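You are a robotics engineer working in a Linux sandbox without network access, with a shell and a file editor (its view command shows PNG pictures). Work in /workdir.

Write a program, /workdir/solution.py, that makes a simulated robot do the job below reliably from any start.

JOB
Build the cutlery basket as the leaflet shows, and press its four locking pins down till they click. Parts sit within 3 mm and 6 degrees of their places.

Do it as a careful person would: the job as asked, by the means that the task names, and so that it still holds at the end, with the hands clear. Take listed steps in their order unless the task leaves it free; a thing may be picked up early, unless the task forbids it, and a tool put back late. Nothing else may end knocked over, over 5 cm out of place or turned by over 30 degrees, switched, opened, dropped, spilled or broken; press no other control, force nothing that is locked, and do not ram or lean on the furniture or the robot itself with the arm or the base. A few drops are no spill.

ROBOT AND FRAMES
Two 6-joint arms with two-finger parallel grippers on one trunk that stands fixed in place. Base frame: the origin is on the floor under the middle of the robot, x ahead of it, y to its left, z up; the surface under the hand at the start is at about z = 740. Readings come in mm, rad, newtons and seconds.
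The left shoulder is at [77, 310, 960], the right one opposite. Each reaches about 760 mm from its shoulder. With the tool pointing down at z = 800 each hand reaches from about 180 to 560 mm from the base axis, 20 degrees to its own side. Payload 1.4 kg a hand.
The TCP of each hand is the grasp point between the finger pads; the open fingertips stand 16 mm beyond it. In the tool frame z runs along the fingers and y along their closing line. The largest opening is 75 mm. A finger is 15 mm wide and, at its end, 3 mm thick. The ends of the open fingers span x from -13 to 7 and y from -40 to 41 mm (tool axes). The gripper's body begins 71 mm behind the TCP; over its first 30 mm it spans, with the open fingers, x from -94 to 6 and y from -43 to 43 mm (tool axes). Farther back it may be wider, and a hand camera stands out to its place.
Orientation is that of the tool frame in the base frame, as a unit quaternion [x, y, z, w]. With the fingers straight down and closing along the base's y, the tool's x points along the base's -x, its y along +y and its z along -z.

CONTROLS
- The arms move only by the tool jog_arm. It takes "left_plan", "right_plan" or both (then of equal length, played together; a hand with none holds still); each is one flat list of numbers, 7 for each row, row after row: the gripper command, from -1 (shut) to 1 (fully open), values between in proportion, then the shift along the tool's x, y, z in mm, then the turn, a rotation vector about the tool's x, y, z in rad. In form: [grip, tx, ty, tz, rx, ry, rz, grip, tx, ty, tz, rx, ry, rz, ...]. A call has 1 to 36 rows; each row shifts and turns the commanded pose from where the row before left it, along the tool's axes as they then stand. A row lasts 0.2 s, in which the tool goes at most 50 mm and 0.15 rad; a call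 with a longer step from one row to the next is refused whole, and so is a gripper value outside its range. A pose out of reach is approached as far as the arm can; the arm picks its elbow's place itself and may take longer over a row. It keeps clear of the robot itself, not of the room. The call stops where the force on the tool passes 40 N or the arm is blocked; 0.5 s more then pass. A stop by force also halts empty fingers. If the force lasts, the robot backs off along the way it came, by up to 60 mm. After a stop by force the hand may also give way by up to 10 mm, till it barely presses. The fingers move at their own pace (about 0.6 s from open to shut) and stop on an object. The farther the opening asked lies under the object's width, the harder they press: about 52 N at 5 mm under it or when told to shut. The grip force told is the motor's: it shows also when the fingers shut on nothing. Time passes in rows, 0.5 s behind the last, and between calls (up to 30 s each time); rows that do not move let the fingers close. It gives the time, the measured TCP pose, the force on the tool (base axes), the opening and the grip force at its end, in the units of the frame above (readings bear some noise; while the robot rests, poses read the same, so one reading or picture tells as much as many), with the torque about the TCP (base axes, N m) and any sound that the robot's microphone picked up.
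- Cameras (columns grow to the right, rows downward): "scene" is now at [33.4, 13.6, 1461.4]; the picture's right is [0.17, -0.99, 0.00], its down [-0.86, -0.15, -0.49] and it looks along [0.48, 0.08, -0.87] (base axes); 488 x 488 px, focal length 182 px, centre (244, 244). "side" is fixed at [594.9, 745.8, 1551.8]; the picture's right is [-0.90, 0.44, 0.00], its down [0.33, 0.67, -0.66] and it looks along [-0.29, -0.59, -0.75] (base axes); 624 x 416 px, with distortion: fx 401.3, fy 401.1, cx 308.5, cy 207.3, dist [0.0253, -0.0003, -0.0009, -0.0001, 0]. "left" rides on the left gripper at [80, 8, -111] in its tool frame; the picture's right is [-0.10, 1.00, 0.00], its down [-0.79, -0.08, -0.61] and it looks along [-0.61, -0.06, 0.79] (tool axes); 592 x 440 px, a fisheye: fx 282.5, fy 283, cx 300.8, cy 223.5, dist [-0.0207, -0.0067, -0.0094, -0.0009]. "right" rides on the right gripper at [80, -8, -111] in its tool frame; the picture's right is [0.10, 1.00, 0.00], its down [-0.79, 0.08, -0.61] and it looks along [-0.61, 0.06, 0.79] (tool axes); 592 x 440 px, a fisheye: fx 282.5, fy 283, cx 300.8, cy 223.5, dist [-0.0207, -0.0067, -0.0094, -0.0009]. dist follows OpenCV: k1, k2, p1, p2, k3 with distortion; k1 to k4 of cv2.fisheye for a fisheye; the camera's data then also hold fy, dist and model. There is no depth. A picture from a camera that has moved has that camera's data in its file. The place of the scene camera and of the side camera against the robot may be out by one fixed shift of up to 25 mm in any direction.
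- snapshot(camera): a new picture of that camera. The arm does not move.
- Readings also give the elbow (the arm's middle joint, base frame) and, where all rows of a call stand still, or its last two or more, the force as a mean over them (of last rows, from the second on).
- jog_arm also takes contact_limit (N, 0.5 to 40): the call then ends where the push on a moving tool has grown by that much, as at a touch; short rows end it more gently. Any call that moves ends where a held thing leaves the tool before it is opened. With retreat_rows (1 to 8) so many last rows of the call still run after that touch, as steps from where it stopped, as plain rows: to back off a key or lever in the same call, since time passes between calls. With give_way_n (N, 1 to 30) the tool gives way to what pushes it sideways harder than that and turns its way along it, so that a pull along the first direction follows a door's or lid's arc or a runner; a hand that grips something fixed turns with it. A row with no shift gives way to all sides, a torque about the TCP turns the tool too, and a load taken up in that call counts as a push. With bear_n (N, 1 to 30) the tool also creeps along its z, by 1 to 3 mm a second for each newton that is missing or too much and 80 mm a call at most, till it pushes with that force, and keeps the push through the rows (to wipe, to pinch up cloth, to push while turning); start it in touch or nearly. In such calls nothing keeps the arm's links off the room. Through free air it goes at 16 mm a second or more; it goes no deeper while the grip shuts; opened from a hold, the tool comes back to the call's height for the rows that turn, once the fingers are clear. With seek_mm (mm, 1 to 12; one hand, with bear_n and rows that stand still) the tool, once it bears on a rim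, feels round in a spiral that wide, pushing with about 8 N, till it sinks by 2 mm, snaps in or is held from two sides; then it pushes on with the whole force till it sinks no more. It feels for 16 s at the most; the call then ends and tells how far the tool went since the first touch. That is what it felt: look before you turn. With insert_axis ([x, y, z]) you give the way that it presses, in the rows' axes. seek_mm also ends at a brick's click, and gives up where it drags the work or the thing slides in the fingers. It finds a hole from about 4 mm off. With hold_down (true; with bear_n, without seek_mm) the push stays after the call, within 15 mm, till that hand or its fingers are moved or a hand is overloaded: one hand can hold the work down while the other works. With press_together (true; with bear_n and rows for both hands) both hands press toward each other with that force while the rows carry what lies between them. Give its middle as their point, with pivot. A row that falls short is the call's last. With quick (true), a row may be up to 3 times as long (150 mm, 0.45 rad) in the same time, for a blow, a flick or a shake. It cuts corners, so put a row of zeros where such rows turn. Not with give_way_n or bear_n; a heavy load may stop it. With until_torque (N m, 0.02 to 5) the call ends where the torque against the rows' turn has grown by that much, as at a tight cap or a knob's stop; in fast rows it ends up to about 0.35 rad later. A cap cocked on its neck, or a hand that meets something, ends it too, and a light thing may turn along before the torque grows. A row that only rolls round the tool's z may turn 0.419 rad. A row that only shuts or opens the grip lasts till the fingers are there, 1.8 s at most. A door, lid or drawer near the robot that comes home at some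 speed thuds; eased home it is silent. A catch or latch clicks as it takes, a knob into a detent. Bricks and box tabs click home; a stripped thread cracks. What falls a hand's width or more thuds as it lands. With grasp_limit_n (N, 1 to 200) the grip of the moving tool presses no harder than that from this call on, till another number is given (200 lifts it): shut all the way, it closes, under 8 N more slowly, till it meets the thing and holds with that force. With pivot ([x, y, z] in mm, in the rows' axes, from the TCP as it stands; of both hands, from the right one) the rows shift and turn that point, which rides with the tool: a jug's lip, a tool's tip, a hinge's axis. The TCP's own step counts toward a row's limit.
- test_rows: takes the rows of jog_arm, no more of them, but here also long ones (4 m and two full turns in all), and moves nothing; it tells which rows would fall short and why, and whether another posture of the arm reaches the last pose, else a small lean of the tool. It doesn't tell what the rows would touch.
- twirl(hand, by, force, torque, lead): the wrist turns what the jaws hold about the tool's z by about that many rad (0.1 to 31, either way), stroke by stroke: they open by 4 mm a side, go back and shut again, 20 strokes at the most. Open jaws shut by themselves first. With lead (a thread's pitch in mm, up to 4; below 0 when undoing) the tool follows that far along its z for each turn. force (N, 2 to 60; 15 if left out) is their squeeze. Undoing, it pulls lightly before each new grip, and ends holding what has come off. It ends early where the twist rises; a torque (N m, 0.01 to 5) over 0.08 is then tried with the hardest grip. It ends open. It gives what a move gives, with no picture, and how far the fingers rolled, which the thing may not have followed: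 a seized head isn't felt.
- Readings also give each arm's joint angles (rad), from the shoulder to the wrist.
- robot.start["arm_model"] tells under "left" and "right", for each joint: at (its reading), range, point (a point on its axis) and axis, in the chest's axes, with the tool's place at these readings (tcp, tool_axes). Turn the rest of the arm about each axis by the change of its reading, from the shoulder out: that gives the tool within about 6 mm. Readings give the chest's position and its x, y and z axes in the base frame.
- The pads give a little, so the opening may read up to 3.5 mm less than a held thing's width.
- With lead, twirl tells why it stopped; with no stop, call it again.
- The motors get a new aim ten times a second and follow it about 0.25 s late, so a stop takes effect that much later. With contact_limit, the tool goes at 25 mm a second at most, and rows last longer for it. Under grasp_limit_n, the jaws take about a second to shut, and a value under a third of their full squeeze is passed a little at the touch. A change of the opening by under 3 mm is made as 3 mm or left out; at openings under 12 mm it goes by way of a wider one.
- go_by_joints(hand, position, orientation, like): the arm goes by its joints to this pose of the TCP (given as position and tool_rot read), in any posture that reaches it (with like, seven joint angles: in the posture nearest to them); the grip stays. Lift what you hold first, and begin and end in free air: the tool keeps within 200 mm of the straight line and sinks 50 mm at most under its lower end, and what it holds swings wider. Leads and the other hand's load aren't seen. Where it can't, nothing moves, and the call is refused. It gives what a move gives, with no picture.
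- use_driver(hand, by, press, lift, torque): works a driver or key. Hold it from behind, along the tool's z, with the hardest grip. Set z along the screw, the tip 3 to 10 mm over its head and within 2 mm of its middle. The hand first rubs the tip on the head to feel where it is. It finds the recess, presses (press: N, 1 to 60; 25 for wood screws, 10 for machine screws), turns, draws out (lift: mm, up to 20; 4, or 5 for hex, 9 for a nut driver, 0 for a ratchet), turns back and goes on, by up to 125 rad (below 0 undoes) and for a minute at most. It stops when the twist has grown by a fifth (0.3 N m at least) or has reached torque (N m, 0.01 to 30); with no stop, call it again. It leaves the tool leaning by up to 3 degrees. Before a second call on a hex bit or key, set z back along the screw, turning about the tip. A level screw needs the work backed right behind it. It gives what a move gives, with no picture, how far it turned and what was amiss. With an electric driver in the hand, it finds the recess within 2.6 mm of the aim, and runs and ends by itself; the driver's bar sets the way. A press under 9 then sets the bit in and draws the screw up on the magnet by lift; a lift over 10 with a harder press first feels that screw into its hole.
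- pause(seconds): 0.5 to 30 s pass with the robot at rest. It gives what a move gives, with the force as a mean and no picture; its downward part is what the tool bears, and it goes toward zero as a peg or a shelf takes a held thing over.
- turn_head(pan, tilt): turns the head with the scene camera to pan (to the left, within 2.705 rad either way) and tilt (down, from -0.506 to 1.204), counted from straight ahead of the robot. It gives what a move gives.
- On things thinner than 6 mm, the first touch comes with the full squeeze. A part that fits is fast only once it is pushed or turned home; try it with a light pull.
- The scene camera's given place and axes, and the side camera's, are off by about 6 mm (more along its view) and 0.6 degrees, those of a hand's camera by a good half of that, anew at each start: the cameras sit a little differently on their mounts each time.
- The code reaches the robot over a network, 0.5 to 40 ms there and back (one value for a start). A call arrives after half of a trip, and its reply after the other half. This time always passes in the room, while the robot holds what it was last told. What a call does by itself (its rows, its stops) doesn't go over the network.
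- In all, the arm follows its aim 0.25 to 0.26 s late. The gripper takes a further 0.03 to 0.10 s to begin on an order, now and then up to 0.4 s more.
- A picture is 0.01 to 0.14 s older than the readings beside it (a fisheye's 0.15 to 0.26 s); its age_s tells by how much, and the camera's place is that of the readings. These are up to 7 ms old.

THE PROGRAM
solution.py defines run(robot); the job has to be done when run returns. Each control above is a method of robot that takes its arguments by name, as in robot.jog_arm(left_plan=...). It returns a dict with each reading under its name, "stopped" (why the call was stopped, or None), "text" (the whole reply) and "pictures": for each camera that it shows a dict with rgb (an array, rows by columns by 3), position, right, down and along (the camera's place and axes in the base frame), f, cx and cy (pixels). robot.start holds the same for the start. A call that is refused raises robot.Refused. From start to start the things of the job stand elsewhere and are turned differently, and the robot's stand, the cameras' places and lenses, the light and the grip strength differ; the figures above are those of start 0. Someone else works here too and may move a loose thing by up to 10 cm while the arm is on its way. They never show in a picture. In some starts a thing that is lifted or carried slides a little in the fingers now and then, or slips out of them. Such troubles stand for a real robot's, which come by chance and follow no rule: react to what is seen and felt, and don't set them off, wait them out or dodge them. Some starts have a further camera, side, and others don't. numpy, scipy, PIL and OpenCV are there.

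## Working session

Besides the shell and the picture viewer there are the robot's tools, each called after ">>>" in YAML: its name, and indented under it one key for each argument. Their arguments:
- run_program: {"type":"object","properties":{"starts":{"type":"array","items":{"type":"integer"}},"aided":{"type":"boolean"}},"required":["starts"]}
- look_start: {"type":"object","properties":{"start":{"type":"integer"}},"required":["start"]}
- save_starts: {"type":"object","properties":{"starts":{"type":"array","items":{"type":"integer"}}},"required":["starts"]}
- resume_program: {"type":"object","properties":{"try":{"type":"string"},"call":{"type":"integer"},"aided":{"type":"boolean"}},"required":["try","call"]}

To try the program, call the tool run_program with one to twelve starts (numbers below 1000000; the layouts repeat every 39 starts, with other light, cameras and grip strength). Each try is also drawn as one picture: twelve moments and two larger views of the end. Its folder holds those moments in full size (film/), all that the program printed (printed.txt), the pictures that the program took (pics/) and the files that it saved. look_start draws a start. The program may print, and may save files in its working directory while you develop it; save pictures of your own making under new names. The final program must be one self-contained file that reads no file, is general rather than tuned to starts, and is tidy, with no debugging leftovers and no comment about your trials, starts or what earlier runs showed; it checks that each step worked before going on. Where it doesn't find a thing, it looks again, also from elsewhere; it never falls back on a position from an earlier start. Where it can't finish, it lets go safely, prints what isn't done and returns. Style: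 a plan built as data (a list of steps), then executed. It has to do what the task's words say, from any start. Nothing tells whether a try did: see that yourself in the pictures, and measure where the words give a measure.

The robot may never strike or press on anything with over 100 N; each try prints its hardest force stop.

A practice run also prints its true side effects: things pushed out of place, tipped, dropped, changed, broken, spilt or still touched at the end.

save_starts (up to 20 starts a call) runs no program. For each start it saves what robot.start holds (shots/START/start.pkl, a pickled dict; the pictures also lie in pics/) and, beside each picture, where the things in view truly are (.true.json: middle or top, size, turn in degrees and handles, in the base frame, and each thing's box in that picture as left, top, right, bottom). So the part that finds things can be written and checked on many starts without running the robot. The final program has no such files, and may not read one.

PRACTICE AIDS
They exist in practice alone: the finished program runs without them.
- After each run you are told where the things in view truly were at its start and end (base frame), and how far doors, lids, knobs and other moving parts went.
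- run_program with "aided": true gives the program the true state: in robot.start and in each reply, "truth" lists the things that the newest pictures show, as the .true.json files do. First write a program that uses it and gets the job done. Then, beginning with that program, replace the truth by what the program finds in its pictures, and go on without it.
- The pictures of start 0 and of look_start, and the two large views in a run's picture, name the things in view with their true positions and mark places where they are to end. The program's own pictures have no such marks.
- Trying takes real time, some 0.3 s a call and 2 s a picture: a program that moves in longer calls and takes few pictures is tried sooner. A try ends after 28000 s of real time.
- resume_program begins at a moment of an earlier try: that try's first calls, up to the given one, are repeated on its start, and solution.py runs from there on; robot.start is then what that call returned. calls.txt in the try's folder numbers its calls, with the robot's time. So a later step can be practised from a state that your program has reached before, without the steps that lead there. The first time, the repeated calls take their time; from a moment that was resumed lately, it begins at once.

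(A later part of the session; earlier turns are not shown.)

```bash
cd /workdir; cat src/f_arm.py src/g_plan.py src/h_grips.py
```

```text
# ---------------------------------------------------------------- moving an arm

STIFFNESS = np.array([80, 80, 80, 10, 10, 10]) * 1000.0
FRICTION = np.array([0.009, 0.021, 0.015, 0.013, 0.012, 0.009])
LEAST_RUN = np.array([0.012, 0.02, 0.025, 0.025, 0.02, 0.02])
RUN_UP, RUN_SHARES = 20.0, np.array([0.7, 0.4, 0.2, 0.08, 0.0])
WIDEST = 75.0


def strides(poses):
    """The shift and the turn from each pose to the next."""
    steps = inverse(poses[:-1]) @ poses[1:]
    return np.hstack([steps[:, :3, 3], rotvec(steps[:, :3, :3])])


def raised(tool, height):
    """The tool's pose moved as nearly upward as the plane between its fingers allows."""
    return moved(tool, np.asarray(height)[..., None] * unit(Z - tool[..., 2:3, 1] * tool[..., :3, 1]))


class Arm(Hand):
    """The joints are springs with friction, so each one's aim has to lead it."""

    def __init__(self, robot, side, world):
        super().__init__(side, world, robot.start)
        self.robot, self.gap, self.errand = robot, WIDEST, None
        self.lags, self.runs, self.heard = np.array([-FRICTION, FRICTION]), np.zeros(6), ""
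        self.adopt(self.joints)

    def take_in(self, reply):
        for hand in self.world.hands:
            hand.read(reply)
        self.heard += reply["text"]
        self.reply = reply

    def adopt(self, joints):
        """The robot now aims at these joint angles."""
        self.aim, self.strain, self.command = joints.copy(), np.zeros(6), forward(self.side, joints)

    def reset_aim(self):
        """After a stop the robot's aim isn't known, and the lags that were learnt may be wrong."""
        self.lags = np.array([-FRICTION, FRICTION])
        for swing in (0, 0.06, 0.15):
            self.adopt(self.joints - swing * np.eye(6)[0])
            with contextlib.suppress(self.robot.Refused):
                return self.take_in(self.robot.go_by_joints(
                    hand=self.side, position=self.command[:3, 3].tolist(), like=np.insert(self.aim, 2, 0).tolist(),
                    orientation=Rotation.from_matrix(self.command[:3, :3]).as_quat().tolist()))
        self.adopt(self.joints)

    def play(self, aims, rests=1):
        """Sends joint aims as rows, rounded as the robot takes them."""
        aims = np.vstack([self.aim, np.clip(np.reshape(aims, (-1, 6)), JOINT_LOW + 0.01, JOINT_HIGH - 0.01)])
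        for _ in range(2):
            steps = strides(forward(self.side, aims))
            parts = np.ceil(np.maximum(norm(steps[:, :3]) / 45, norm(steps[:, 3:]) / 0.135) + 1e-9).astype(int)
            aims = np.vstack([aims[:1]] + [np.linspace(a, b, n + 1)[1:] for a, b, n in zip(aims, aims[1:], parts)])
        rows = []
        for aim in aims[1:]:
            step = strides(np.array([self.command, forward(self.side, aim)]))[0]
            rows.append(np.append(step[:3].round(1), step[3:].round(4)))
            self.command = nudged(self.command, rows[-1])
        rows = np.insert(np.reshape(rows + [np.zeros(6)] * rests, (-1, 6)), 0, 2 * self.gap / WIDEST - 1, axis=1)
        for first in range(0, len(rows), 36):
            self.take_in(self.robot.jog_arm(**{self.side + "_plan": rows[first:first + 36].ravel().tolist()}))
            if self.reply["stopped"]:
                self.adopt(self.joints)
                raise Trouble(f"the {self.side} arm was {self.reply['stopped']}")
            if "out of reach" in self.reply["text"]:
                self.reset_aim()
                raise Trouble(f"the {self.side} arm fell short of its aim")
        self.aim = aims[-1]

    def lead(self):
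        return self.aim - self.strain - self.joints

    def lag(self, step):
        return np.where(step > 0, self.lags[1], self.lags[0])

    def glide(self, path, pace=35.0):
        """Follows a path of joint angles, starting and ending gently; a push is kept up on the way."""
        path = np.vstack([self.joints, path])
        steps = strides(forward(self.side, path))
        done = np.cumsum([0, *np.maximum(norm(steps[:, :3]), 330 * norm(steps[:, 3:])) + 1e-6])
        marks = [0.0]
        while marks[-1] < done[-1]:
            marks.append(marks[-1] + min(pace, 5 + marks[-1], 2.5 + 0.45 * (done[-1] - marks[-1])))
        path = np.transpose([np.interp(marks, done, angles) for angles in path.T])
        lead, aims = self.lead(), []
        for step, joints in zip(np.diff(path, axis=0), path[1:]):
            lead = lead + np.clip(abs(step) / 0.001 - 0.3, 0, 1) * (self.lag(step) - lead)
            aims.append(joints + lead + self.strain)
        self.play(aims, rests=2)

    def slide(self, goal, pace=20.0):
        """Takes the tool straight to a pose."""
        self.glide(self.joints_for(between(self.tool(), goal, np.linspace(0, 1, 9)[1:]))[0], pace)

    def rise(self, height):
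        self.strain = np.zeros(6)
        self.slide(raised(self.tool(), height))

    def run_in(self, goal, points, beyond=0.0):
        """Comes down to a pose, or on past it, with all joints moving, so that none of them sticks.

        A run that ends at the pose tells how far the joints lag."""
        joints, margin = self.joints_for(goal)
        if margin < 0:
            raise Trouble(f"the {self.side} arm can't reach its goal")
        start = raised(goal, RUN_UP)
        back, signs = self.joints_for(start)[0] - joints, combos(*[(-1, 1)] * 6)
        for trend in (back, joints - self.joints_for(raised(goal, -RUN_UP))[0]):
            signs = np.where(abs(trend) < 0.25 * LEAST_RUN, signs, np.sign(trend))
        runs = signs * np.maximum(abs(back), LEAST_RUN)
        astray = norm(apply(self.tool_at(joints + runs), points) - apply(start, points)).max(1)
        back = runs[(astray + 0.7 * (signs * self.runs < 0).sum(1)).argmin()]
        path = [joints + share * back for share in RUN_SHARES]
        path += [self.joints_for(raised(goal, -depth))[0] for depth in np.linspace(0, beyond, 1 + int(np.ceil(beyond / 2.5)))[1:]]
        self.runs, self.strain = back, np.zeros(6)
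        self.play([joints + back + self.lag(back)] * 2 + list(path + self.lag(-back)), rests=2)
        if not beyond:
            error = joints - self.joints
            self.lags[(back < 0).astype(int), np.arange(6)] += np.where(abs(error) > 0.003, 0.8, 0.45) * error
            self.lags = np.clip(self.lags, [-FRICTION - 0.04, FRICTION - 0.04], [0.04 - FRICTION, FRICTION + 0.04])

    def torques(self, force, point):
        """What it takes of the joints to push down so hard with a point that rides with the tool."""
        joints = self.joints + self.errors[:6] + self.errors[6:12] * gravity_loads(self.side, self.joints)
        place = apply(forward(self.side, joints), point)
        return np.concatenate([-force * Z, np.cross(place, -force * Z)]) @ joint_motions(self.side, joints)

    def push(self, force, point, rests=2):
        """Winds up the joints' springs till they push down with that force."""
        strain = self.torques(force, point) / STIFFNESS
        rows = 2 + int(abs(strain - self.strain).max() / 0.025)
        self.play(self.aim - self.strain + np.linspace(self.strain, strain, rows + 1)[1:], rests)
        self.strain = strain

    def grip(self, gap):
        self.gap = gap
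        self.play([], rests=2)

    def pinches(self):
        return self.gap == 0 and max(self.errand.width - 4.5, 1.5) < self.opening < self.errand.width + 3

    def miss(self, goal, points):
        """How far points that ride with the tool are from where the goal pose has them."""
        return apply(goal, points) - apply(self.tool(), points)


# ---------------------------------------------------------------- planning

DOWN = turned(np.pi * Y)
LEAST_MARGIN = 0.07
SIGHT = unit([-0.22, 0, 0.97])


def arm_balls(arm, joints, opening, cargo=()):
    """Centres and radii of balls that cover the gripper, the wrist and the things given with their poses in the tool."""
    balls = np.vstack([gripper_balls(arm.side, opening)] + [
        np.column_stack([apply(pose, shape.balls()[:, :3]), shape.balls()[:, 3]]) for shape, pose in cargo])
    _, points, hinges = chain(arm.side, joints)
    elbow, wrist, centre = (points[..., i, :] for i in (2, 3, 4))
    links = [centre + 65 * arm.outward * hinges[..., 4, :], *(wrist + share * (elbow - wrist) for share in (0, 0.3, 0.6, 0.9))]
    return np.concatenate([apply(arm.tool_at(joints), balls[:, :3]), np.stack(links, -2)], -2), np.append(balls[:, 3], [50] * 5)


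def clearance(arm, joints, opening, solids, cargo=()):
    """The least gap between the arm and the table, the solids or its own upper arm, for each posture."""
    centres, radii = arm_balls(arm, joints, opening, cargo)
    points = chain(arm.side, joints)[1]
    offsets, upper = centres[..., :-4, :] - points[..., 1:2, :], unit(points[..., 2:3, :] - points[..., 1:2, :])
    own = norm(offsets - np.clip(dot(offsets, upper), 0, UPPER_ARM)[..., None] * upper) - 45 - radii[:-4]
    return np.minimum((np.minimum(solids.distance(centres), centres[..., 2] - TABLE) - radii).min(-1), own.min(-1))


def awkwardness(joints, margin):
    """The cost of a posture: near the joints' ends, stretched out or with the wrist bent far, the arm works less well."""
    cost = (0.25 / np.maximum(margin, 0.01) + 20 * np.maximum(0.9 - joints[..., 2], 0) ** 2
            + 0.15 * joints[..., 5] ** 2 + 0.8 * (joints[..., 4] - np.pi / 2) ** 2)
    return np.where(margin > 0.03, cost, np.inf)


def cheapest(costs, extra_cost, most=400, batch=20):
    """The index with the least sum of a known cost and one that is dear to work out, and that sum."""
    order = np.argsort(costs, axis=None)[:most]
    best, least = None, np.inf
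    for first in range(0, len(order), batch):
        some = order[first:first + batch]
        some = some[costs.flat[some] < least]
        if not len(some):
            break
        sums = costs.flat[some] + extra_cost(np.unravel_index(some, costs.shape))
        if sums.min() < least:
            best, least = np.unravel_index(some[sums.argmin()], costs.shape), sums.min()
    return best, least


def way_to(arm, goal, solids, cargo=(), room=18.0):
    """Joint angles that lead to those of the goal and keep clear of everything."""
    def escapes(joints):
        pose = forward(arm.side, joints)
        inward = unit((sided(arm.side, at(*SHOULDER)) - pose)[:3, 3] * [1, 1, 0])
        poses = [frame(rot(pitch * np.cross(Z, inward)) @ pose[:3, :3], pose[:3, 3] + up * Z + back * inward)
                 for up, back, pitch in combos((0, 45, 100, 170), (-50, 0, 70, 150), (0, 0.4))]
        options, margins = solve_joints(arm.side, np.array(poses))
        return np.vstack([joints, options[margins > 0.04]])

    def length(a, b):
        return norm((a - b) * [400, 400, 300, 200, 200, 100])

    ends = np.array([arm.joints, goal])
    gaps = clearance(arm, ends, arm.gap, solids, cargo)

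    def shortfall(a, b):
        path = np.linspace(a, b, 2 + int(length(a, b) / 22))
        places = forward(arm.side, path)[:, None, :3, 3]
        needed = np.minimum(room, (gaps - 3 + 0.12 * norm(places - forward(arm.side, ends)[:, :3, 3])).min(1))
        return max(0.0, (needed - clearance(arm, path, arm.gap, solids, cargo)).max())

    firsts, lasts = escapes(arm.joints), escapes(goal)
    lengths = length(arm.joints, firsts)[:, None] + length(firsts[:, None], lasts) + length(lasts, goal)
    known, best = {}, (np.inf, None)
    for i, j in zip(*np.unravel_index(np.argsort(lengths, axis=None), lengths.shape)):
        legs = (((i, None), arm.joints, firsts[i]), ((None, j), lasts[j], goal), ((i, j), firsts[i], lasts[j]))
        worst = 0.0
        for key, a, b in legs:
            if worst < best[0] and len(known) < 260:
                known[key] = known[key] if key in known else shortfall(a, b)
            worst = max(worst, known.get(key, np.inf))
        if worst < best[0]:
            best = worst, np.vstack([np.linspace(a, b, 12)[1:] for _, a, b in (legs[0], legs[2], legs[1])])
        if worst == 0:
            break
    if best[0] > 0.6 * room:
        raise Trouble(f"the {arm.side} arm finds no free way")
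    return best[1]


def vantage(arm, target, solids, cargo, distance, steepness=90 * DEG, keep_off=None, wish=None):
    """Joint angles at which the hand's camera looks at a place from about this far and this steeply."""
    tilts, headings, rolls, spans = combos(np.arange(0, 76, 12) * DEG, np.arange(0, 360, 24) * DEG,
                                           np.arange(0, 360, 30) * DEG, np.array([0.85, 1, 1.2, 1.5, 1.9]) * distance).T
    axes = rot(tilts[:, None] * np.stack([np.cos(headings), np.sin(headings), 0 * tilts], -1)) @ rot(rolls[:, None] * Z) @ DOWN[:3, :3]
    sights = axes @ SIGHT
    eyes = target - spans[:, None] * sights
    poses = frame(axes, eyes - axes @ arm.mount[:3, 3])
    joints, margins = solve_joints(arm.side, poses)
    costs = (awkwardness(joints, margins) + 6 * np.log(spans / distance) ** 2 + 6 * (np.arcsin(-sights[:, 2]) - steepness) ** 2
             + 0.3 * norm(joints - arm.joints) + (wish(sights) if wish else 0))

    def extra_cost(index):
        joints, margin = arm.joints_for(poses[index])
        gap = clearance(arm, joints, arm.gap, solids, cargo)
        if keep_off:
            gap = np.minimum(gap, clearance(arm, joints, arm.gap, keep_off) - 15)
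        hidden = [solids.hide(eye, (target + 0.25 * (eye - target))[None])[0] for eye in eyes[index]]
        return np.where((margin > LEAST_MARGIN) & (gap > 28), 3.0 * np.array(hidden), np.inf)

    best, _ = cheapest(costs, extra_cost, 1200)
    return None if best is None else arm.joints_for(poses[best])[0]


# ---------------------------------------------------------------- grips and seats

PAD_X, HOVER = -3.0, 35.0
STANCE_SHARES = np.array([(3, 0, 0), (1.5, 1.5, 0), (0, 3, 0), (0, 2, 1), (0, 1, 2), (0, 0, 3)]) / 3


def pinch(point, tilt, reach, yaw=0.0):
    """The tool's pose with the pads round a point, which lies so far beyond the TCP."""
    return at(*point, yaw) @ turned(tilt * Y) @ DOWN @ at(-PAD_X, 0, -reach)


def spins(count):
    return np.array([at(yaw=yaw) for yaw in np.arange(count) * 2 * np.pi / count])


class Handling:
    """How a kind of thing is held and fitted.

    grips: tool poses in its frame, each with a cost, the width that the pads hold, and the opening
    for coming and going.  turns: the turns that leave it looking the same.  lift: how far it comes
    straight up.  points: what has to meet its seat.  spots: where to press to bring each of those
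    down."""

    def __init__(self, grips, turns, lift, points, spots):
        self.grips, self.costs, self.widths, self.gaps = (np.array(column) for column in zip(*grips))
        self.turns, self.upright_turns, self.flat = turns, turns[turns[:, 2, 2] > 0], len(turns) == 2
        self.points, self.spots = np.array(points, float), np.array(spots, float)
        self.lift = lift


def divider_handling(half, notches, height):
    """A divider is held by its top edge.  One that lies flat is pinched from notch to end, or from notch to notch."""
    plate, body, grips = Shape(DARK), gripper_balls("right", 24)[-38:], []
    plate.solid((-half, -9, 0), (half, 9, DIVIDER_HIGH))
    for x, tilt, bite in combos(np.arange(-96, 97, 12), np.arange(-45, 46, 15), (12, 22)):
        grip = pinch((x, 0, DIVIDER_HIGH - bite), tilt * DEG, 6)
        if abs(x) < half - 28 and (Solids([(plate, np.eye(4))]).distance(apply(grip, body[:, :3])) - body[:, 3]).min() > 6:
            grips.append((grip, (x / 60) ** 2 + (tilt / 28) ** 2 + (22 - bite) / 5, DIVIDER_THICK, 24))
    for a, b in np.reshape([-half, *np.add.outer(notches, (-NOTCH / 2, NOTCH / 2)).ravel(), half], (-1, 2)):
        at_end = half in (-a, b)
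        for yaw, tilt, reach in combos((-90, 90), np.arange(-45, 46, 15), (9, 13, 16)):
            if reach < 16 or abs(tilt) > 20:
                grip = at((a + b) / 2, 0, height) @ turned(90 * DEG * X) @ pinch(0 * Z, tilt * DEG, reach, yaw * DEG)
                grips.append((grip, 6 - 3 * at_end + (tilt / 22) ** 2 + (reach - 9) / 3, b - a, b - a + 2.6 + 0.8 * at_end))
    return Handling(grips, spins(2), 45, [(-half, 0, 0), (half, 0, 0)], [(30 - half, 0, DIVIDER_HIGH), (half - 30, 0, DIVIDER_HIGH)])


def frame_handling(wall, height, reach, longs, shorts, gap, lift):
    """Basket and rail are held by a long or a short wall, as near to its middle as can be."""
    x, y = BASKET_HALF - wall / 2
    places = [((u, sign * y, height), 0, u) for u in longs for sign in (-1, 1)]
    places += [((sign * x, u, height), np.pi / 2, np.hypot(u, 45)) for u in shorts for sign in (-1, 1)]
    grips = [(pinch(place, tilt * DEG, reach, yaw) @ at(z=-abs(tilt) / 9), (off / 50) ** 2 + (tilt / 28) ** 2, wall, gap)
             for place, yaw, off in places for tilt in range(-45, 46, 15)]
    return Handling(grips, spins(2), lift, np.insert(CORNERS, 2, 0, axis=1), np.insert(np.sign(CORNERS) * (100, y), 2, RAIL_HIGH, axis=1))


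def post_handling():
    grips = [(pinch((0, 0, z), tilt * DEG, reach), (tilt / 35) ** 2 + (reach / 9) ** 2 + abs(z - 10) / 20 + 12 / (gap - 24), 2 * POST_RADIUS, gap)
             for tilt in np.unique(np.outer((-1, 1), (0, 15, 30, 40, 50, 60, 65, 70, 75, 80, 85, 90)))
             for z in (0, 10, 16) for reach in (2, 8, 12) for gap in (28, 32, 42)]
    return Handling(grips, np.vstack([spins(24), spins(24) @ turned(np.pi * X)]), 40, [-POST_LONG / 2 * Z], [POST_LONG / 2 * Z])


def pin_handling():
    """A pin is held by its head or, where that can't be reached, by its shaft."""
    grips = [(pinch((0, 0, PIN_LONG - 8), tilt * DEG, reach), (tilt / 35) ** 2 + (reach / 6) ** 2 + 12 / (gap - 24) - 1.7, 2 * HEAD_RADIUS, gap)
             for tilt in range(-90, 91, 10) for reach in (6, 11) for gap in (30, 40)]
    head, fingers = Solids([(rod_shape(HEAD_RADIUS, PIN_LONG - HEAD_HIGH, PIN_LONG), np.eye(4))]), gripper_balls("right", 2 * PIN_RADIUS)
    for z, tilt, reach in combos((12, 35, 60), np.arange(-165, 166, 15), (7, 13)):
        grip = pinch((0, 0, z), tilt * DEG, reach)
        if (head.distance(apply(grip, fingers[:, :3])) - fingers[:, 3]).min() > 4:
            grips.append((grip, 5 + (reach / 8) ** 2 + abs(z - 60) / 25 + abs(abs(tilt) - 90) / 60, 2 * PIN_RADIUS, 22))
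    return Handling(grips, spins(24), 55, [0 * Z], [PIN_LONG * Z])


HANDLING = {
    "long divider": divider_handling(LONG_HALF, SHORT_SLOTS, DIVIDER_HIGH - 20),
    "short divider": divider_handling(SHORT_HALF, LONG_SLOTS, 20),
    "post": post_handling(),
    "rail": frame_handling(RAIL_BAR, 7, 11, range(-80, 81, 20), range(-40, 41, 20), 32, 120),
    "pin": pin_handling(),
    "basket": frame_handling(RIBBED_WALL, BASKET_HIGH - 16, 4, (-34, 34), (0,), 36, 40),
}


@dataclass
class Seat:
    """Where the fingers leave a thing: its pose on another thing or, with none, in the base frame.

    It slides in by depth and is caught after catch of that; then it still stands proud by so much.
    The toll is what it costs to take the thing on from there.  A seat with a taker lies in
    the air: that arm takes the thing over."""
    base: Thing
    offset: np.ndarray
    depth: float = 0.0
    catch: float = 0.0
    proud: float = 0.0
    toll: float = 0.0
    taker: Arm = None
    onward: list = None

    @property
    def pose(self):
        return self.base.pose @ self.offset if self.base else self.offset

    def misfit(self, thing):
        """How far each of a thing's points lies from its final place."""
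        way, local = HANDLING[thing.kind], inverse(self.pose) @ thing.pose
        poses = way.turns @ local if way.flat else local @ way.turns
        offsets = apply(poses, way.points) - way.points + self.proud * Z
        return offsets[norm(offsets).max(-1).argmin()]

    def holds(self, thing):
        """Whether the thing is in the seat, if not all the way."""
        misfit = self.misfit(thing)
        return not thing.hand and norm(misfit[:, :2]).max() < 5 and -8 < misfit[:, 2].min() < self.proud + max(self.depth - 4, 8)


def seat_of(thing):
    """The place where a thing now rests, as a seat to put it back in."""
    if thing.base is None:
        return Seat(None, thing.pose)
    return Seat(thing.base, inverse(thing.base.pose) @ thing.pose, min(HANDLING[thing.kind].lift, 55) - 20, 7)


class Stances:
    """The ways for an arm to have a thing at a pose, and to come down on it from a height.

    costs holds one value for each grip and turn."""

    def __init__(self, arm, pose, turns, grips, gaps, height, solids, shunned=()):
        self.arm, self.gaps, self.solids, self.known = arm, np.array(gaps), solids.near(pose[:3, 3], 480), {}
        self.poses = pose @ turns @ grips[:, None]
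        extremes = gripper_balls(arm.side, 0)[-38:]
        hopeful = (apply(self.poses, extremes[:, :3])[..., 2] - extremes[:, 3]).min(-1) > TABLE
        hopeful[hopeful] = solve_joints(arm.side, self.poses[hopeful])[1] > -0.05
        hopeful &= abs(self.poses[..., 2, 1]) < 0.6
        self.joints, self.costs = np.zeros(hopeful.shape + (3, 6)), np.full(hopeful.shape, np.inf)
        if hopeful.any():
            joints, margins = arm.joints_for(raised(self.poses[hopeful][:, None], np.array([0, 22, height])))
            self.joints[hopeful] = joints
            self.costs[hopeful] = np.where(margins.min(-1) > LEAST_MARGIN - 0.012 * arm.world.daring, awkwardness(joints, margins).mean(-1), np.inf)
        self.costs += 8 * self.poses[..., 2, 1] ** 2
        for tool in shunned:
            self.costs += 4 * np.exp(-5 * ((self.poses - tool)[..., :3, :3] ** 2).sum((-1, -2)))

    def best(self, grip):
        """The best turn for a grip, and its cost; a light brush against something is dear but allowed."""
        def tightness(index):
            gap = clearance(self.arm, STANCE_SHARES @ self.joints[grip][index], self.gaps[grip], self.solids).min(-1)
            return np.where(gap > -3.6 - 3 * self.arm.world.daring, 3 / np.clip(gap, 0.8, 12) + 5 * np.maximum(0.8 - gap, 0), np.inf)
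        if grip not in self.known:
            index, cost = cheapest(self.costs[grip], tightness, batch=8)
            self.known[grip] = (index[0] if index else None), cost
        return self.known[grip]


@dataclass
class Errand:
    """An arm takes a thing, turned so, with a grip, to a seat."""
    cost: float
    arm: Arm
    thing: Thing
    turn: np.ndarray
    grip: np.ndarray
    width: float
    gap: float
    seat: Seat


def lift_for(world, thing):
    """How far a thing has to come straight up; a divider may stand deep in the basket."""
    lift = HANDLING[thing.kind].lift
    if "divider" in thing.kind:
        lifted = apply(thing.pose, thing.shape.balls()[:, :3]) + lift * Z
        lift += 40 * (Solids([(basket.shape, basket.pose) for basket in world.of("basket")]).distance(lifted).min() < 8)
    return lift


def best_errand(world, arms, things, seats, limit=np.inf):
    """The easiest way for one of the arms to get one of some things of a kind to one of the seats, or None."""
    way, best = HANDLING[things[0].kind], None
    for arm, thing in itertools.product(arms, things):
        ignored = [hand for hand in world.hands if hand is not thing.hand] + [thing] * ("divider" in thing.kind)
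        picks = Stances(arm, thing.pose, way.turns, way.grips, way.gaps, max(lift_for(world, thing), HOVER + 15),
                        world.solids(ignored), thing.misses)
        for seat in [seat for seat in seats if seat.taker is not arm and picks.costs.min() < limit]:
            places = Stances(arm, seat.pose, way.upright_turns, way.grips, way.gaps, seat.depth + HOVER,
                             world.solids([*world.hands, thing]))
            costs = way.costs + seat.toll
            bounds = costs + picks.costs.min(1) + places.costs.min(1)
            for grip in np.argsort(bounds):
                if bounds[grip] >= limit:
                    break
                turn, cost = picks.best(grip)
                if costs[grip] + cost + places.costs[grip].min() < limit:
                    cost += costs[grip] + places.best(grip)[1]
                    if cost < limit:
                        best = Errand(cost, arm, thing, way.turns[turn], way.grips[grip], way.widths[grip], way.gaps[grip], seat)
                        limit = cost
    return best


def reach_costs(arm, way, poses, height):
    """For each of some poses of a thing and each grip, the cost of the easiest turn; obstacles are left out."""
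    tools = poses[:, None, None] @ way.turns[::1 if way.flat else 2] @ way.grips[:, None]
    return np.max([awkwardness(*solve_joints(arm.side, moved(tools, z * Z))) for z in (0, height)], 0).min(-1)
```

```bash
cd /workdir/runs; for s in 87 82; do echo "=== $s"; grep -E "PRINT|TAKE|FIT|PASS|PRESS|TRUEMOVE|TEXT|POSTS" 025_start$s/log.txt | cut -c1-200 | head -70; done
```

```text
=== 87
[96|38] POSTS [([457.0, -264.0, 765.0], 64), ([409.0, -369.0, 771.0], 59), ([418.0, -247.0, 769.0], 88), ([742.0, -230.0, 763.0], 55)]
[96|38] TAKE post right cost 3.4 at [ 408.6 -369.3  771.2] tool z [0.69, 0.01, -0.72] phi 15 grip [-2.4  0.  18.7] 42 q [-0.3  0.4  2.6 -0.5  1.3 -0.2]
[135|47] FIT post seat [ 461.8 -315.6  784. ] rail tray
[165|68] TAKE post right cost 7.7 at [ 456.  -265.1  765.4] tool z [0.02, -0.4, -0.92] phi 40 grip [ 2.8  0.  24.1] 32 q [0.2 0.8 1.6 0.9 1.9 1.8]
[192|80] FIT post seat [ 510.1 -318.2  784.3] rail tray
[229|103] TAKE post right cost 9.2 at [ 417.6 -248.2  769.2] tool z [0.16, -0.53, -0.83] phi -60 grip [-11.9   0.   19.4] 42 q [ 0.5  0.9  1.7  0.8  2.1 -0.8]
[244|110] FIT post seat [ 560.2 -317.9  784.4] rail tray
[271|126] TAKE basket right cost 2.5 at [603.1 -31.7 740.1] tool z [0.03, 0.26, -0.97] phi -15 grip [-38.4 100.7  58.7] 36 q [ 0.5  1.1  0.9  1.   1.3 -0.9]
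[307|137]   TRUEMOVE cutlery basket [601. -28. 775.] [443. -28. 787.]
[312|141]   TRUEMOVE cutlery basket [443. -28. 787.] [455. -16. 775.]
[312|141] TAKE long divider left cost 2.7 at [523.4 239.  744.9] tool z [0.49, -0.02, -0.87] phi -30 grip [-17.6   0.   57.7] 24.0 q [0.1 0.6 1.8 0.2 1.6 0. ]
[342|151] FIT long divider seat [490.7 -18.3 744.2] basket
[383|182] TAKE long divider left cost 1.9 at [522.1 193.1 744.7] tool z [0.26, -0.01, -0.97] phi -15 grip [-16.5   0.   59. ] 24.0 q [0.2 0.8 1.4 0.7 1.6 0.1]
[408|192] FIT long divider seat [425.6 -18.9 744.4] basket
[438|214] TAKE short divider left cost 2.6 at [528.1 282.8 745.4] tool z [0.26, -0.02, -0.96] phi -15 grip [-16.5   0.   59. ] 24.0 q [ 0.   0.8  1.4  0.7  1.5 -0.1]
[458|222] FIT short divider seat [459.6  48.4 744.7] basket
[492|250] TAKE short divider left cost 2.7 at [531.3 327.8 745.9] tool z [0.5, -0.03, -0.86] phi -30 grip [-5.6  0.  57.7] 24.0 q [-0.1  0.6  1.8  0.2  1.5 -0.2]
[512|258] FIT short divider seat [459.2 -18.7 744.7] basket
[548|286] TAKE short divider left cost 3.5 at [534.3 372.6 746.3] tool z [0.5, -0.04, -0.86] phi -30 grip [-5.6  0.  57.7] 24.0 q [-0.2  0.7  1.7  0.3  1.4 -0.3]
[568|294] FIT short divider seat [458.2 -85.9 744.7] basket
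[606|325] TAKE post right cost 4.3 at [ 564.  -318.7  786.5] tool z [0.74, -0.21, -0.64] phi -50 grip [-3.5  0.  15. ] 42 q [ 0.   0.7  2.  -0.3  1.8  0.2]
[632|335] FIT post seat [551.9 106.2 834.2] basket
[659|353] TAKE post right cost 2.7 at [ 464.4 -316.2  785.7] tool z [0.49, -0.14, -0.86] phi -30 grip [-3.6  0.  10.2] 42 q [-0.   0.5  2.1  0.1  1.7  0.3]
[676|360] FIT post seat [ 548.2 -145.9  833.6] basket
[696|374] TAKE post right cost 2.8 at [ 512.3 -317.5  785.8] tool z [0.49, -0.14, -0.86] phi -30 grip [-3.6  0.  10.2] 42 q [-0.   0.6  1.8  0.2  1.7  0.3]
[711|381] FIT post seat [369.1 108.7 834. ] basket
[743|403] PRINT Setback: no hand can take a post to its seat
[768|412] PRINT Setback: no hand can take a post to its seat
[788|420] PRINT Setback: no hand can take a post to its seat
[807|428] PRINT Setback: no hand can take a post to its seat
[825|436] TAKE post right cost 121.7 at [ 744.7 -228.3  758.5] tool z [0.74, -0.02, -0.67] phi 80 grip [11.3  0.  15. ] 32 q [0.1 1.4 0.6 0.3 1.6 0.2]
[860|451] FIT post seat [ 366.7 -143.   833.8] basket
[870|454]   TRUEMOVE cutlery basket [455. -16. 775.] [451. -16. 775.]
[870|454]   TRUEMOVE rail tray [ 535. -340.  762.] [ 532. -341.  762.]
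[889|468] TAKE rail right cost 5.0 at [ 538.  -343.8  743.8] tool z [0.26, -0.0, -0.97] phi -15 grip [-6.2 97.2 18.5] 32 q [0.1 1.  1.3 0.7 1.6 0.1]
[889|468] PRINT Setback: the right arm finds no free way
[895|473] TAKE rail right cost 5.0 at [ 538.  -343.8  743.8] tool z [0.26, -0.0, -0.97] phi -15 grip [-6.2 97.2 18.5] 32 q [0.1 1.  1.3 0.7 1.6 0.1]
[916|481] FIT rail seat [462.3 -16.8 856.5] basket
[945|503]   TRUEMOVE cutlery basket [451. -16. 775.] [455. -15. 775.]
[954|512] TAKE pin right cost 4.5 at [ 563.4 -371.2  749.3] tool z [0.87, 0.01, -0.5] phi -60 grip [-6.7  0.  90.4] 40 q [-0.2  0.6  2.1 -0.5  1.3 -0. ]
[978|522] FIT pin seat [557.2 105.7 797.7] basket
[1011|547]   TEXT stops so far: 1
[1011|547]   TEXT stopped in row 6 (right hand): the arm was blocked; the commanded pose is now the measured one
[1014|549] PRINT Setback: the right arm was stopped in row 6 (right hand): the arm was blocked; the commanded pose is now the measured one
[1020|554] TAKE pin right cost 2.2 at [ 463.  -370.4  749.6] tool z [0.47, -0.1, -0.88] phi -30 grip [-5.6  0.  93.7] 40 q [-0.2  0.4  2.   0.3  1.6  0.1]
[1041|564] FIT pin seat [ 548.6 -144.8  798.1] basket
[1084|596] TAKE pin right cost 2.3 at [ 513.2 -370.5  749.4] tool z [0.48, -0.1, -0.87] phi -30 grip [-5.6  0.  93.7] 40 q [-0.2  0.6  1.7  0.4  1.6  0.1]
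[1106|604] FIT pin seat [371.4 110.5 798.1] basket
[1149|633] TAKE pin right cost 2.7 at [ 612.9 -372.4  749.3] tool z [0.47, -0.02, -0.88] phi -30 grip [-5.6  0.  93.7] 40 q [-0.1  1.   1.   0.8  1.5 -0.1]
[1175|643] FIT pin seat [ 366.7 -141.8  798.2] basket
[1217|675] PRESS pin [554.4 107.8 821.8] 32.9
[1239|685]   TEXT heard: snap
[1244|689] PRESS pin [ 549.1 -145.9  798.7] 10.7
[1263|697]   TEXT heard: snap
[1268|701] PRESS pin [371.  109.6 802.5] 14.0
[1287|709]   TEXT heard: snap
[1291|713] PRESS pin [ 367.  -142.1  797.8] 10.0
[1312|722]   TEXT heard: snap
[1337|732] PRINT The basket is built and its four pins are locked.
[1337|732] PRINT 1336.8 267 2624
=== 82
[71|33] POSTS [([364.0, -226.0, 784.0], 0), ([556.0, -63.0, 750.0], 90), ([589.0, -57.0, 749.0], 89), ([367.0, -87.0, 752.0], 89)]
[71|33] TAKE post right cost 11.5 at [366.6 -86.7 751.7] tool z [0.4, 0.49, -0.77] phi 50 grip [ 7.3  0.  20. ] 28 q [ 0.5  0.5  2.5 -0.4  1.3 -0.3]
[119|48] FIT post seat [ 415.5 -221.   783.5] rail tray
[145|65] TAKE basket left cost 1.9 at [386.3  83.  740.4] tool z [0.0, -0.0, -1.0] phi 0 grip [ -37.  -100.7   58. ] 36 q [0.8 0.9 1.3 0.9 1.5 0.8]
[207|77]   TRUEMOVE cutlery basket [386.  82. 775.] [352.  60. 791.]
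[214|81]   TRUEMOVE cutlery basket [352.  60. 791.] [362.  52. 775.]
[214|81] TAKE post left cost 36.7 at [588.6 -57.3 749.8] tool z [0.16, -0.47, -0.87] phi -65 grip [-12.1   0.   18.4] 28 q [0.4 1.4 0.6 0.7 1.2 1.8]
[263|93] FIT post seat [ 465.8 -216.1  783.7] rail tray
[308|125] TAKE post right cost 31.2 at [556.2 -64.2 742.4] tool z [0.01, 0.14, -0.99] phi -75 grip [-12.4   0.   10.2] 42 q [0.3 1.3 0.7 1.1 1.4 1.9]
[353|137] FIT post seat [ 511.7 -159.5  765.3] rail tray
[389|159] TAKE post right cost 9.0 at [ 510.2 -164.   767.2] tool z [0.04, -0.39, -0.92] phi 40 grip [ 2.8  0.  24.1] 42 q [0.4 1.1 1.  1.2 2.  1.9]
[406|167] FIT post seat [ 515.3 -212.   783.4] rail tray
[543|278] PRINT Setback: the post won't go in
[548|282] FIT post seat [ 515.9 -212.4  783.6] rail tray
[548|282] PRINT Setback: the right arm can't reach the seat of the post
[550|285] FIT post seat [ 515.9 -212.4  783.6] rail tray
[683|385] PRINT Setback: the post won't go in
[686|388] FIT post seat [ 509.4 -163.3  766.6] None
[728|411] TAKE post right cost 6.5 at [ 505.5 -160.7  767.4] tool z [0.12, -0.42, -0.9] phi 30 grip [ 1.4  0.  24.4] 42 q [0.4 1.  1.2 1.1 2.  1.9]
[747|421] FIT post seat [ 516.  -212.3  783.4] rail tray
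[780|442] TAKE long divider left cost 1.6 at [433.5 279.9 744.2] tool z [0.26, -0.01, -0.97] phi -15 grip [-4.5  0.  59. ] 24.0 q [0.  0.5 1.9 0.4 1.5 0. ]
[802|450] FIT long divider seat [396.3  53.6 744.2] basket
[838|478] TAKE long divider left cost 1.4 at [434.9 325.4 743.5] tool z [-0.0, -0.0, -1.0] phi 0 grip [-3.  0. 60.] 24.0 q [-0.1  0.7  1.6  0.8  1.5 -0.1]
[859|486] FIT long divider seat [329.6  53.7 744.2] basket
[895|514] TAKE short divider left cost 2.2 at [436.5 370.2 744.3] tool z [0.26, -0.01, -0.97] phi -15 grip [-4.5  0.  59. ] 24.0 q [-0.2  0.5  1.9  0.4  1.5 -0.2]
[916|522] FIT short divider seat [363.3 120.6 744.3] basket
[946|541] TAKE short divider left cost 2.3 at [437.8 415.2 744.7] tool z [0.26, -0.01, -0.97] phi -15 grip [-4.5  0.  59. ] 24.0 q [-0.3  0.6  1.8  0.5  1.5 -0.3]
[968|549] FIT short divider seat [363.3  53.7 744.5] basket
[1006|577] TAKE short divider left cost 2.5 at [440.  460.6 745.3] tool z [0.26, -0.01, -0.97] phi -15 grip [-16.5   0.   59. ] 24.0 q [-0.4  0.6  1.8  0.5  1.4 -0.4]
[1028|585] FIT short divider seat [363.  -13.4 744.5] basket
[1069|616] TAKE post left cost 3.6 at [ 366.8 -226.1  785.2] tool z [0.49, -0.41, -0.76] phi -40 grip [-3.6  0.   9.6] 42 q [1.1 1.1 1.1 0.3 1.8 0.3]
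[1094|626] FIT post seat [454.8 179.  833.8] basket
[1127|648] TAKE post right cost 2.6 at [ 466.5 -216.1  784.9] tool z [0.25, 0.02, -0.97] phi -15 grip [-3.4  0.  11.2] 42 q [0.2 0.7 1.7 0.6 1.6 0.1]
[1151|658] FIT post seat [453.9 -72.8 833.4] basket
[1174|676] TAKE post right cost 3.0 at [ 417.3 -221.4  785.1] tool z [0.49, -0.09, -0.87] phi -30 grip [-3.6  0.  10.2] 42 q [0.3 0.4 2.2 0.1 1.8 0.4]
[1190|683] FIT post seat [272.  179.7 834.4] basket
[1211|697] TAKE post right cost 2.3 at [ 516.1 -211.9  785.1] tool z [0.12, 0.23, -0.97] phi -15 grip [-3.4  0.  11.2] 42 q [ 0.2  0.9  1.3  0.9  1.4 -0.9]
[1231|706] FIT post seat [271.5 -72.7 833.9] basket
[1253|722] TAKE rail right cost 4.7 at [ 444.3 -245.5  743.5] tool z [-0.0, -0.0, -1.0] phi 0 grip [-23.   97.2  18. ] 32 q [0.4 0.9 1.5 0.8 1.6 0.3]
[1268|729] FIT rail seat [362.8  53.3 857.2] basket
[1306|760] TAKE pin right cost 4.0 at [ 522.3 -265.3  748.4] tool z [0.7, 0.26, -0.67] phi -50 grip [-6.5  0.  91.6] 40 q [ 0.   0.5  2.1 -0.1  1.3 -0.2]
[1328|770] FIT pin seat [454.7 179.3 798.7] basket
[1358|793]   TEXT stops so far: 1
[1358|793]   TEXT stopped in row 7 (right hand): the arm was blocked; the commanded pose is now the measured one
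[1361|795] PRINT Setback: the right arm was stopped in row 7 (right hand): the arm was blocked; the commanded pose is now the measured one
[1366|800] TAKE pin right cost 2.0 at [ 422.1 -274.7  749. ] tool z [0.33, 0.06, -0.94] phi -20 grip [-4.9  0.  94.6] 40 q [0.  0.4 2.  0.5 1.5 0. ]
[1385|808] FIT pin seat [453.4 -72.3 798.3] basket
[1425|840] TAKE pin right cost 2.5 at [ 471.9 -269.7  748.6] tool z [0.49, 0.08, -0.87] phi -30 grip [-5.6  0.  93.7] 40 q [0.  0.4 2.  0.3 1.5 0. ]
[1448|848] FIT pin seat [272.3 180.5 799.2] basket
[1492|883] TAKE pin right cost 1.8 at [ 372.5 -279.   749.1] tool z [0.15, 0.05, -0.99] phi -10 grip [-4.   0.  95.4] 40 q [ 0.   0.3  2.   0.7  1.5 -0. ]
[1516|893] FIT pin seat [271.9 -72.3 798.2] basket
[1580|947] PRESS pin [455.1 179.7 828.2] 39.5
[1605|958]   TEXT heard: snap
[1610|962] PRESS pin [454.1 -72.8 800.5] 12.7
[1628|970]   TEXT heard: snap
[1632|974] PRESS pin [271.5 180.6 804.2] 14.8
[1653|983]   TEXT heard: snap
[1658|987] PRESS pin [270.6 -71.5 800.1] 11.5
[1676|995]   TEXT heard: snap
[1700|1005] PRINT The basket is built and its four pins are locked.
[1700|1005] PRINT 1699.7 408 3519
```

```bash
cd /workdir/runs; awk -F'[][|]' '$2>=975 && $2<=1021' 025_start87/log.txt | cut -c1-220 | head -70; sed -n '543,552p' 025_start87/calls.txt | cut -c1-900
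```

```text
[975|520]   run 22 [0.6 0.1 0.3] 
[976|521]   grip 0 22.3
[978|522] FIT pin seat [557.2 105.7 797.7] basket
[983|524]   v198/199 r pi*:76/0.76 diT:37/0.99(2.2) rel [  1.4   0.7 115.3] sd [0.7 0.7 0.5] in [73.1  0.6 53.2] t-e [-0.6 -1.8 -1.5] tilt 1
[987|526]   v199/200 l ba:141/0.57(3.0) pi:22/0.45! pi*:51/0.51(1.7) diT:39/0.79(2.5) le:109/0.71(1.8) rel [  1.5   0.3 115. ] sd [0.6 0.6 0.5] in [73.4  0.6 52.7] t-e [-0.4 -1.9 -1.2] tilt 1
[990|527]   run 0 [ 1.2 -0.2 -2.6] 
[990|528]   v200/201 r ra:39/0.67(2.0) pi*:71/0.73 rel [-0.3  0.6 98.4] sd [0.3 0.3 0.3] in [73.5  0.6 52.5] t-e [-1.1 -1.2 -2.7] tilt 3
[990|529]   v201/202 l ba:148/0.55 pi*:51/0.51(1.2) rel [-0.9  1.  98.6] sd [0.3 0.3 0.3] in [73.7  0.6 52.1] t-e [-1.6 -0.8 -2.8] tilt 3
[993|530]   run 0 [0.4 1.2 0.6] 
[993|531]   v202/203 r pi*:70/0.70 rel [-1.9 -0.6 88.2] sd [0.3 0.3 0.3] in [73.7  0.6 52.1] t-e [-2.  -0.1 -2.5] tilt 3
[993|532]   v203/204 l ba:147/0.54 pi*:51/0.32! rel [-1.8 -0.7 88.2] sd [0.3 0.3 0.3] in [73.7  0.6 52.1] t-e [-1.9 -0.2 -2.4] tilt 3
[996|533]   run 0 [ 0.6 -0.1 -0.3] 
[996|534]   v204/205 r pi*:71/0.68 rel [ 0.3  0.5 88.7] sd [0.3 0.3 0.2] in [73.7  0.6 52.1] t-e [-1.8 -0.1 -2.9] tilt 3
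[996|535]   v205/206 l ba:148/0.56 pi*:51/0.51(1.3) rel [-0.4  1.  88.8] sd [0.2 0.2 0.2] in [74.   0.6 51.8] t-e [-1.4  0.3 -3.1] tilt 3
[999|536]   run 9 [-0.4 -1.   0.4] 
[1001|537]   push 3 [552.7 104.8 846.5] F [1.4 1.4 1.8]
[1001|538]   v206/207 r pi*:52/0.78 rel [-0.2  1.2 59.8] sd [0.8 0.8 0.3] in [74.   0.6 51.8] t-e [-1.7 -0.8 -2. ] tilt 3
[1001|539]   v207/208 l ba:141/0.55 pi*:31/0.57 rel [-0.1  1.2 59.7] sd [0.4 0.3 0.3] in [74.1  0.6 51.6] t-e [-1.8 -0.8 -1.9] tilt 3
[1003|540]   push 0 [553.9 106.  847.9] F [ 0.6 -0.3 -1.4]
[1006|542]   push 3 [555.4 103.8 842.3] F [2.4 2.2 0.3]
[1006|543]   v208/209 r ra:94/0.53(1.8) pi*:52/0.77 le:54/0.97(1.6) rel [ 0.7  0.5 54.5] sd [0.7 0.7 0.3] in [74.4  0.5 51.4] t-e [-2.2 -0.3 -1.7] tilt 2
[1006|544]   v209/210 l ba:136/0.54 pi*:27/0.55 rel [ 0.4  0.8 54.4] sd [0.4 0.4 0.3] in [74.7  0.5 51. ] t-e [-1.9 -0.2 -1.7] tilt 2
[1008|545]   push 0 [553.9 105.7 842.9] F [ 1.6  1.4 -0.4]
[1011|547]   TEXT stops so far: 1
[1011|547]   TEXT stopped in row 6 (right hand): the arm was blocked; the commanded pose is now the measured one
[1012|548]   grip 40 39.6
[1014|549] PRINT Setback: the right arm was stopped in row 6 (right hand): the arm was blocked; the commanded pose is now the measured one
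[1015|550]   grip 40 39.6
[1019|553]   grip 32 32.0
[1020|554] TAKE pin right cost 2.2 at [ 463.  -370.4  749.6] tool z [0.47, -0.1, -0.88] phi -30 grip [-5.6  0.  93.7] 40 q [-0.2  0.4  2.   0.3  1.6  0.1]
543 1005.8 s snapshot
544 1005.9 s snapshot
545 1007.5 s jog_arm
546 1009.0 s jog_arm
547 1011.2 s jog_arm
548 1012.3 s jog_arm
549 1014.3 s jog_arm
550 1015.2 s jog_arm
551 1017.1 s jog_arm
552 1017.9 s go_by_joints
```

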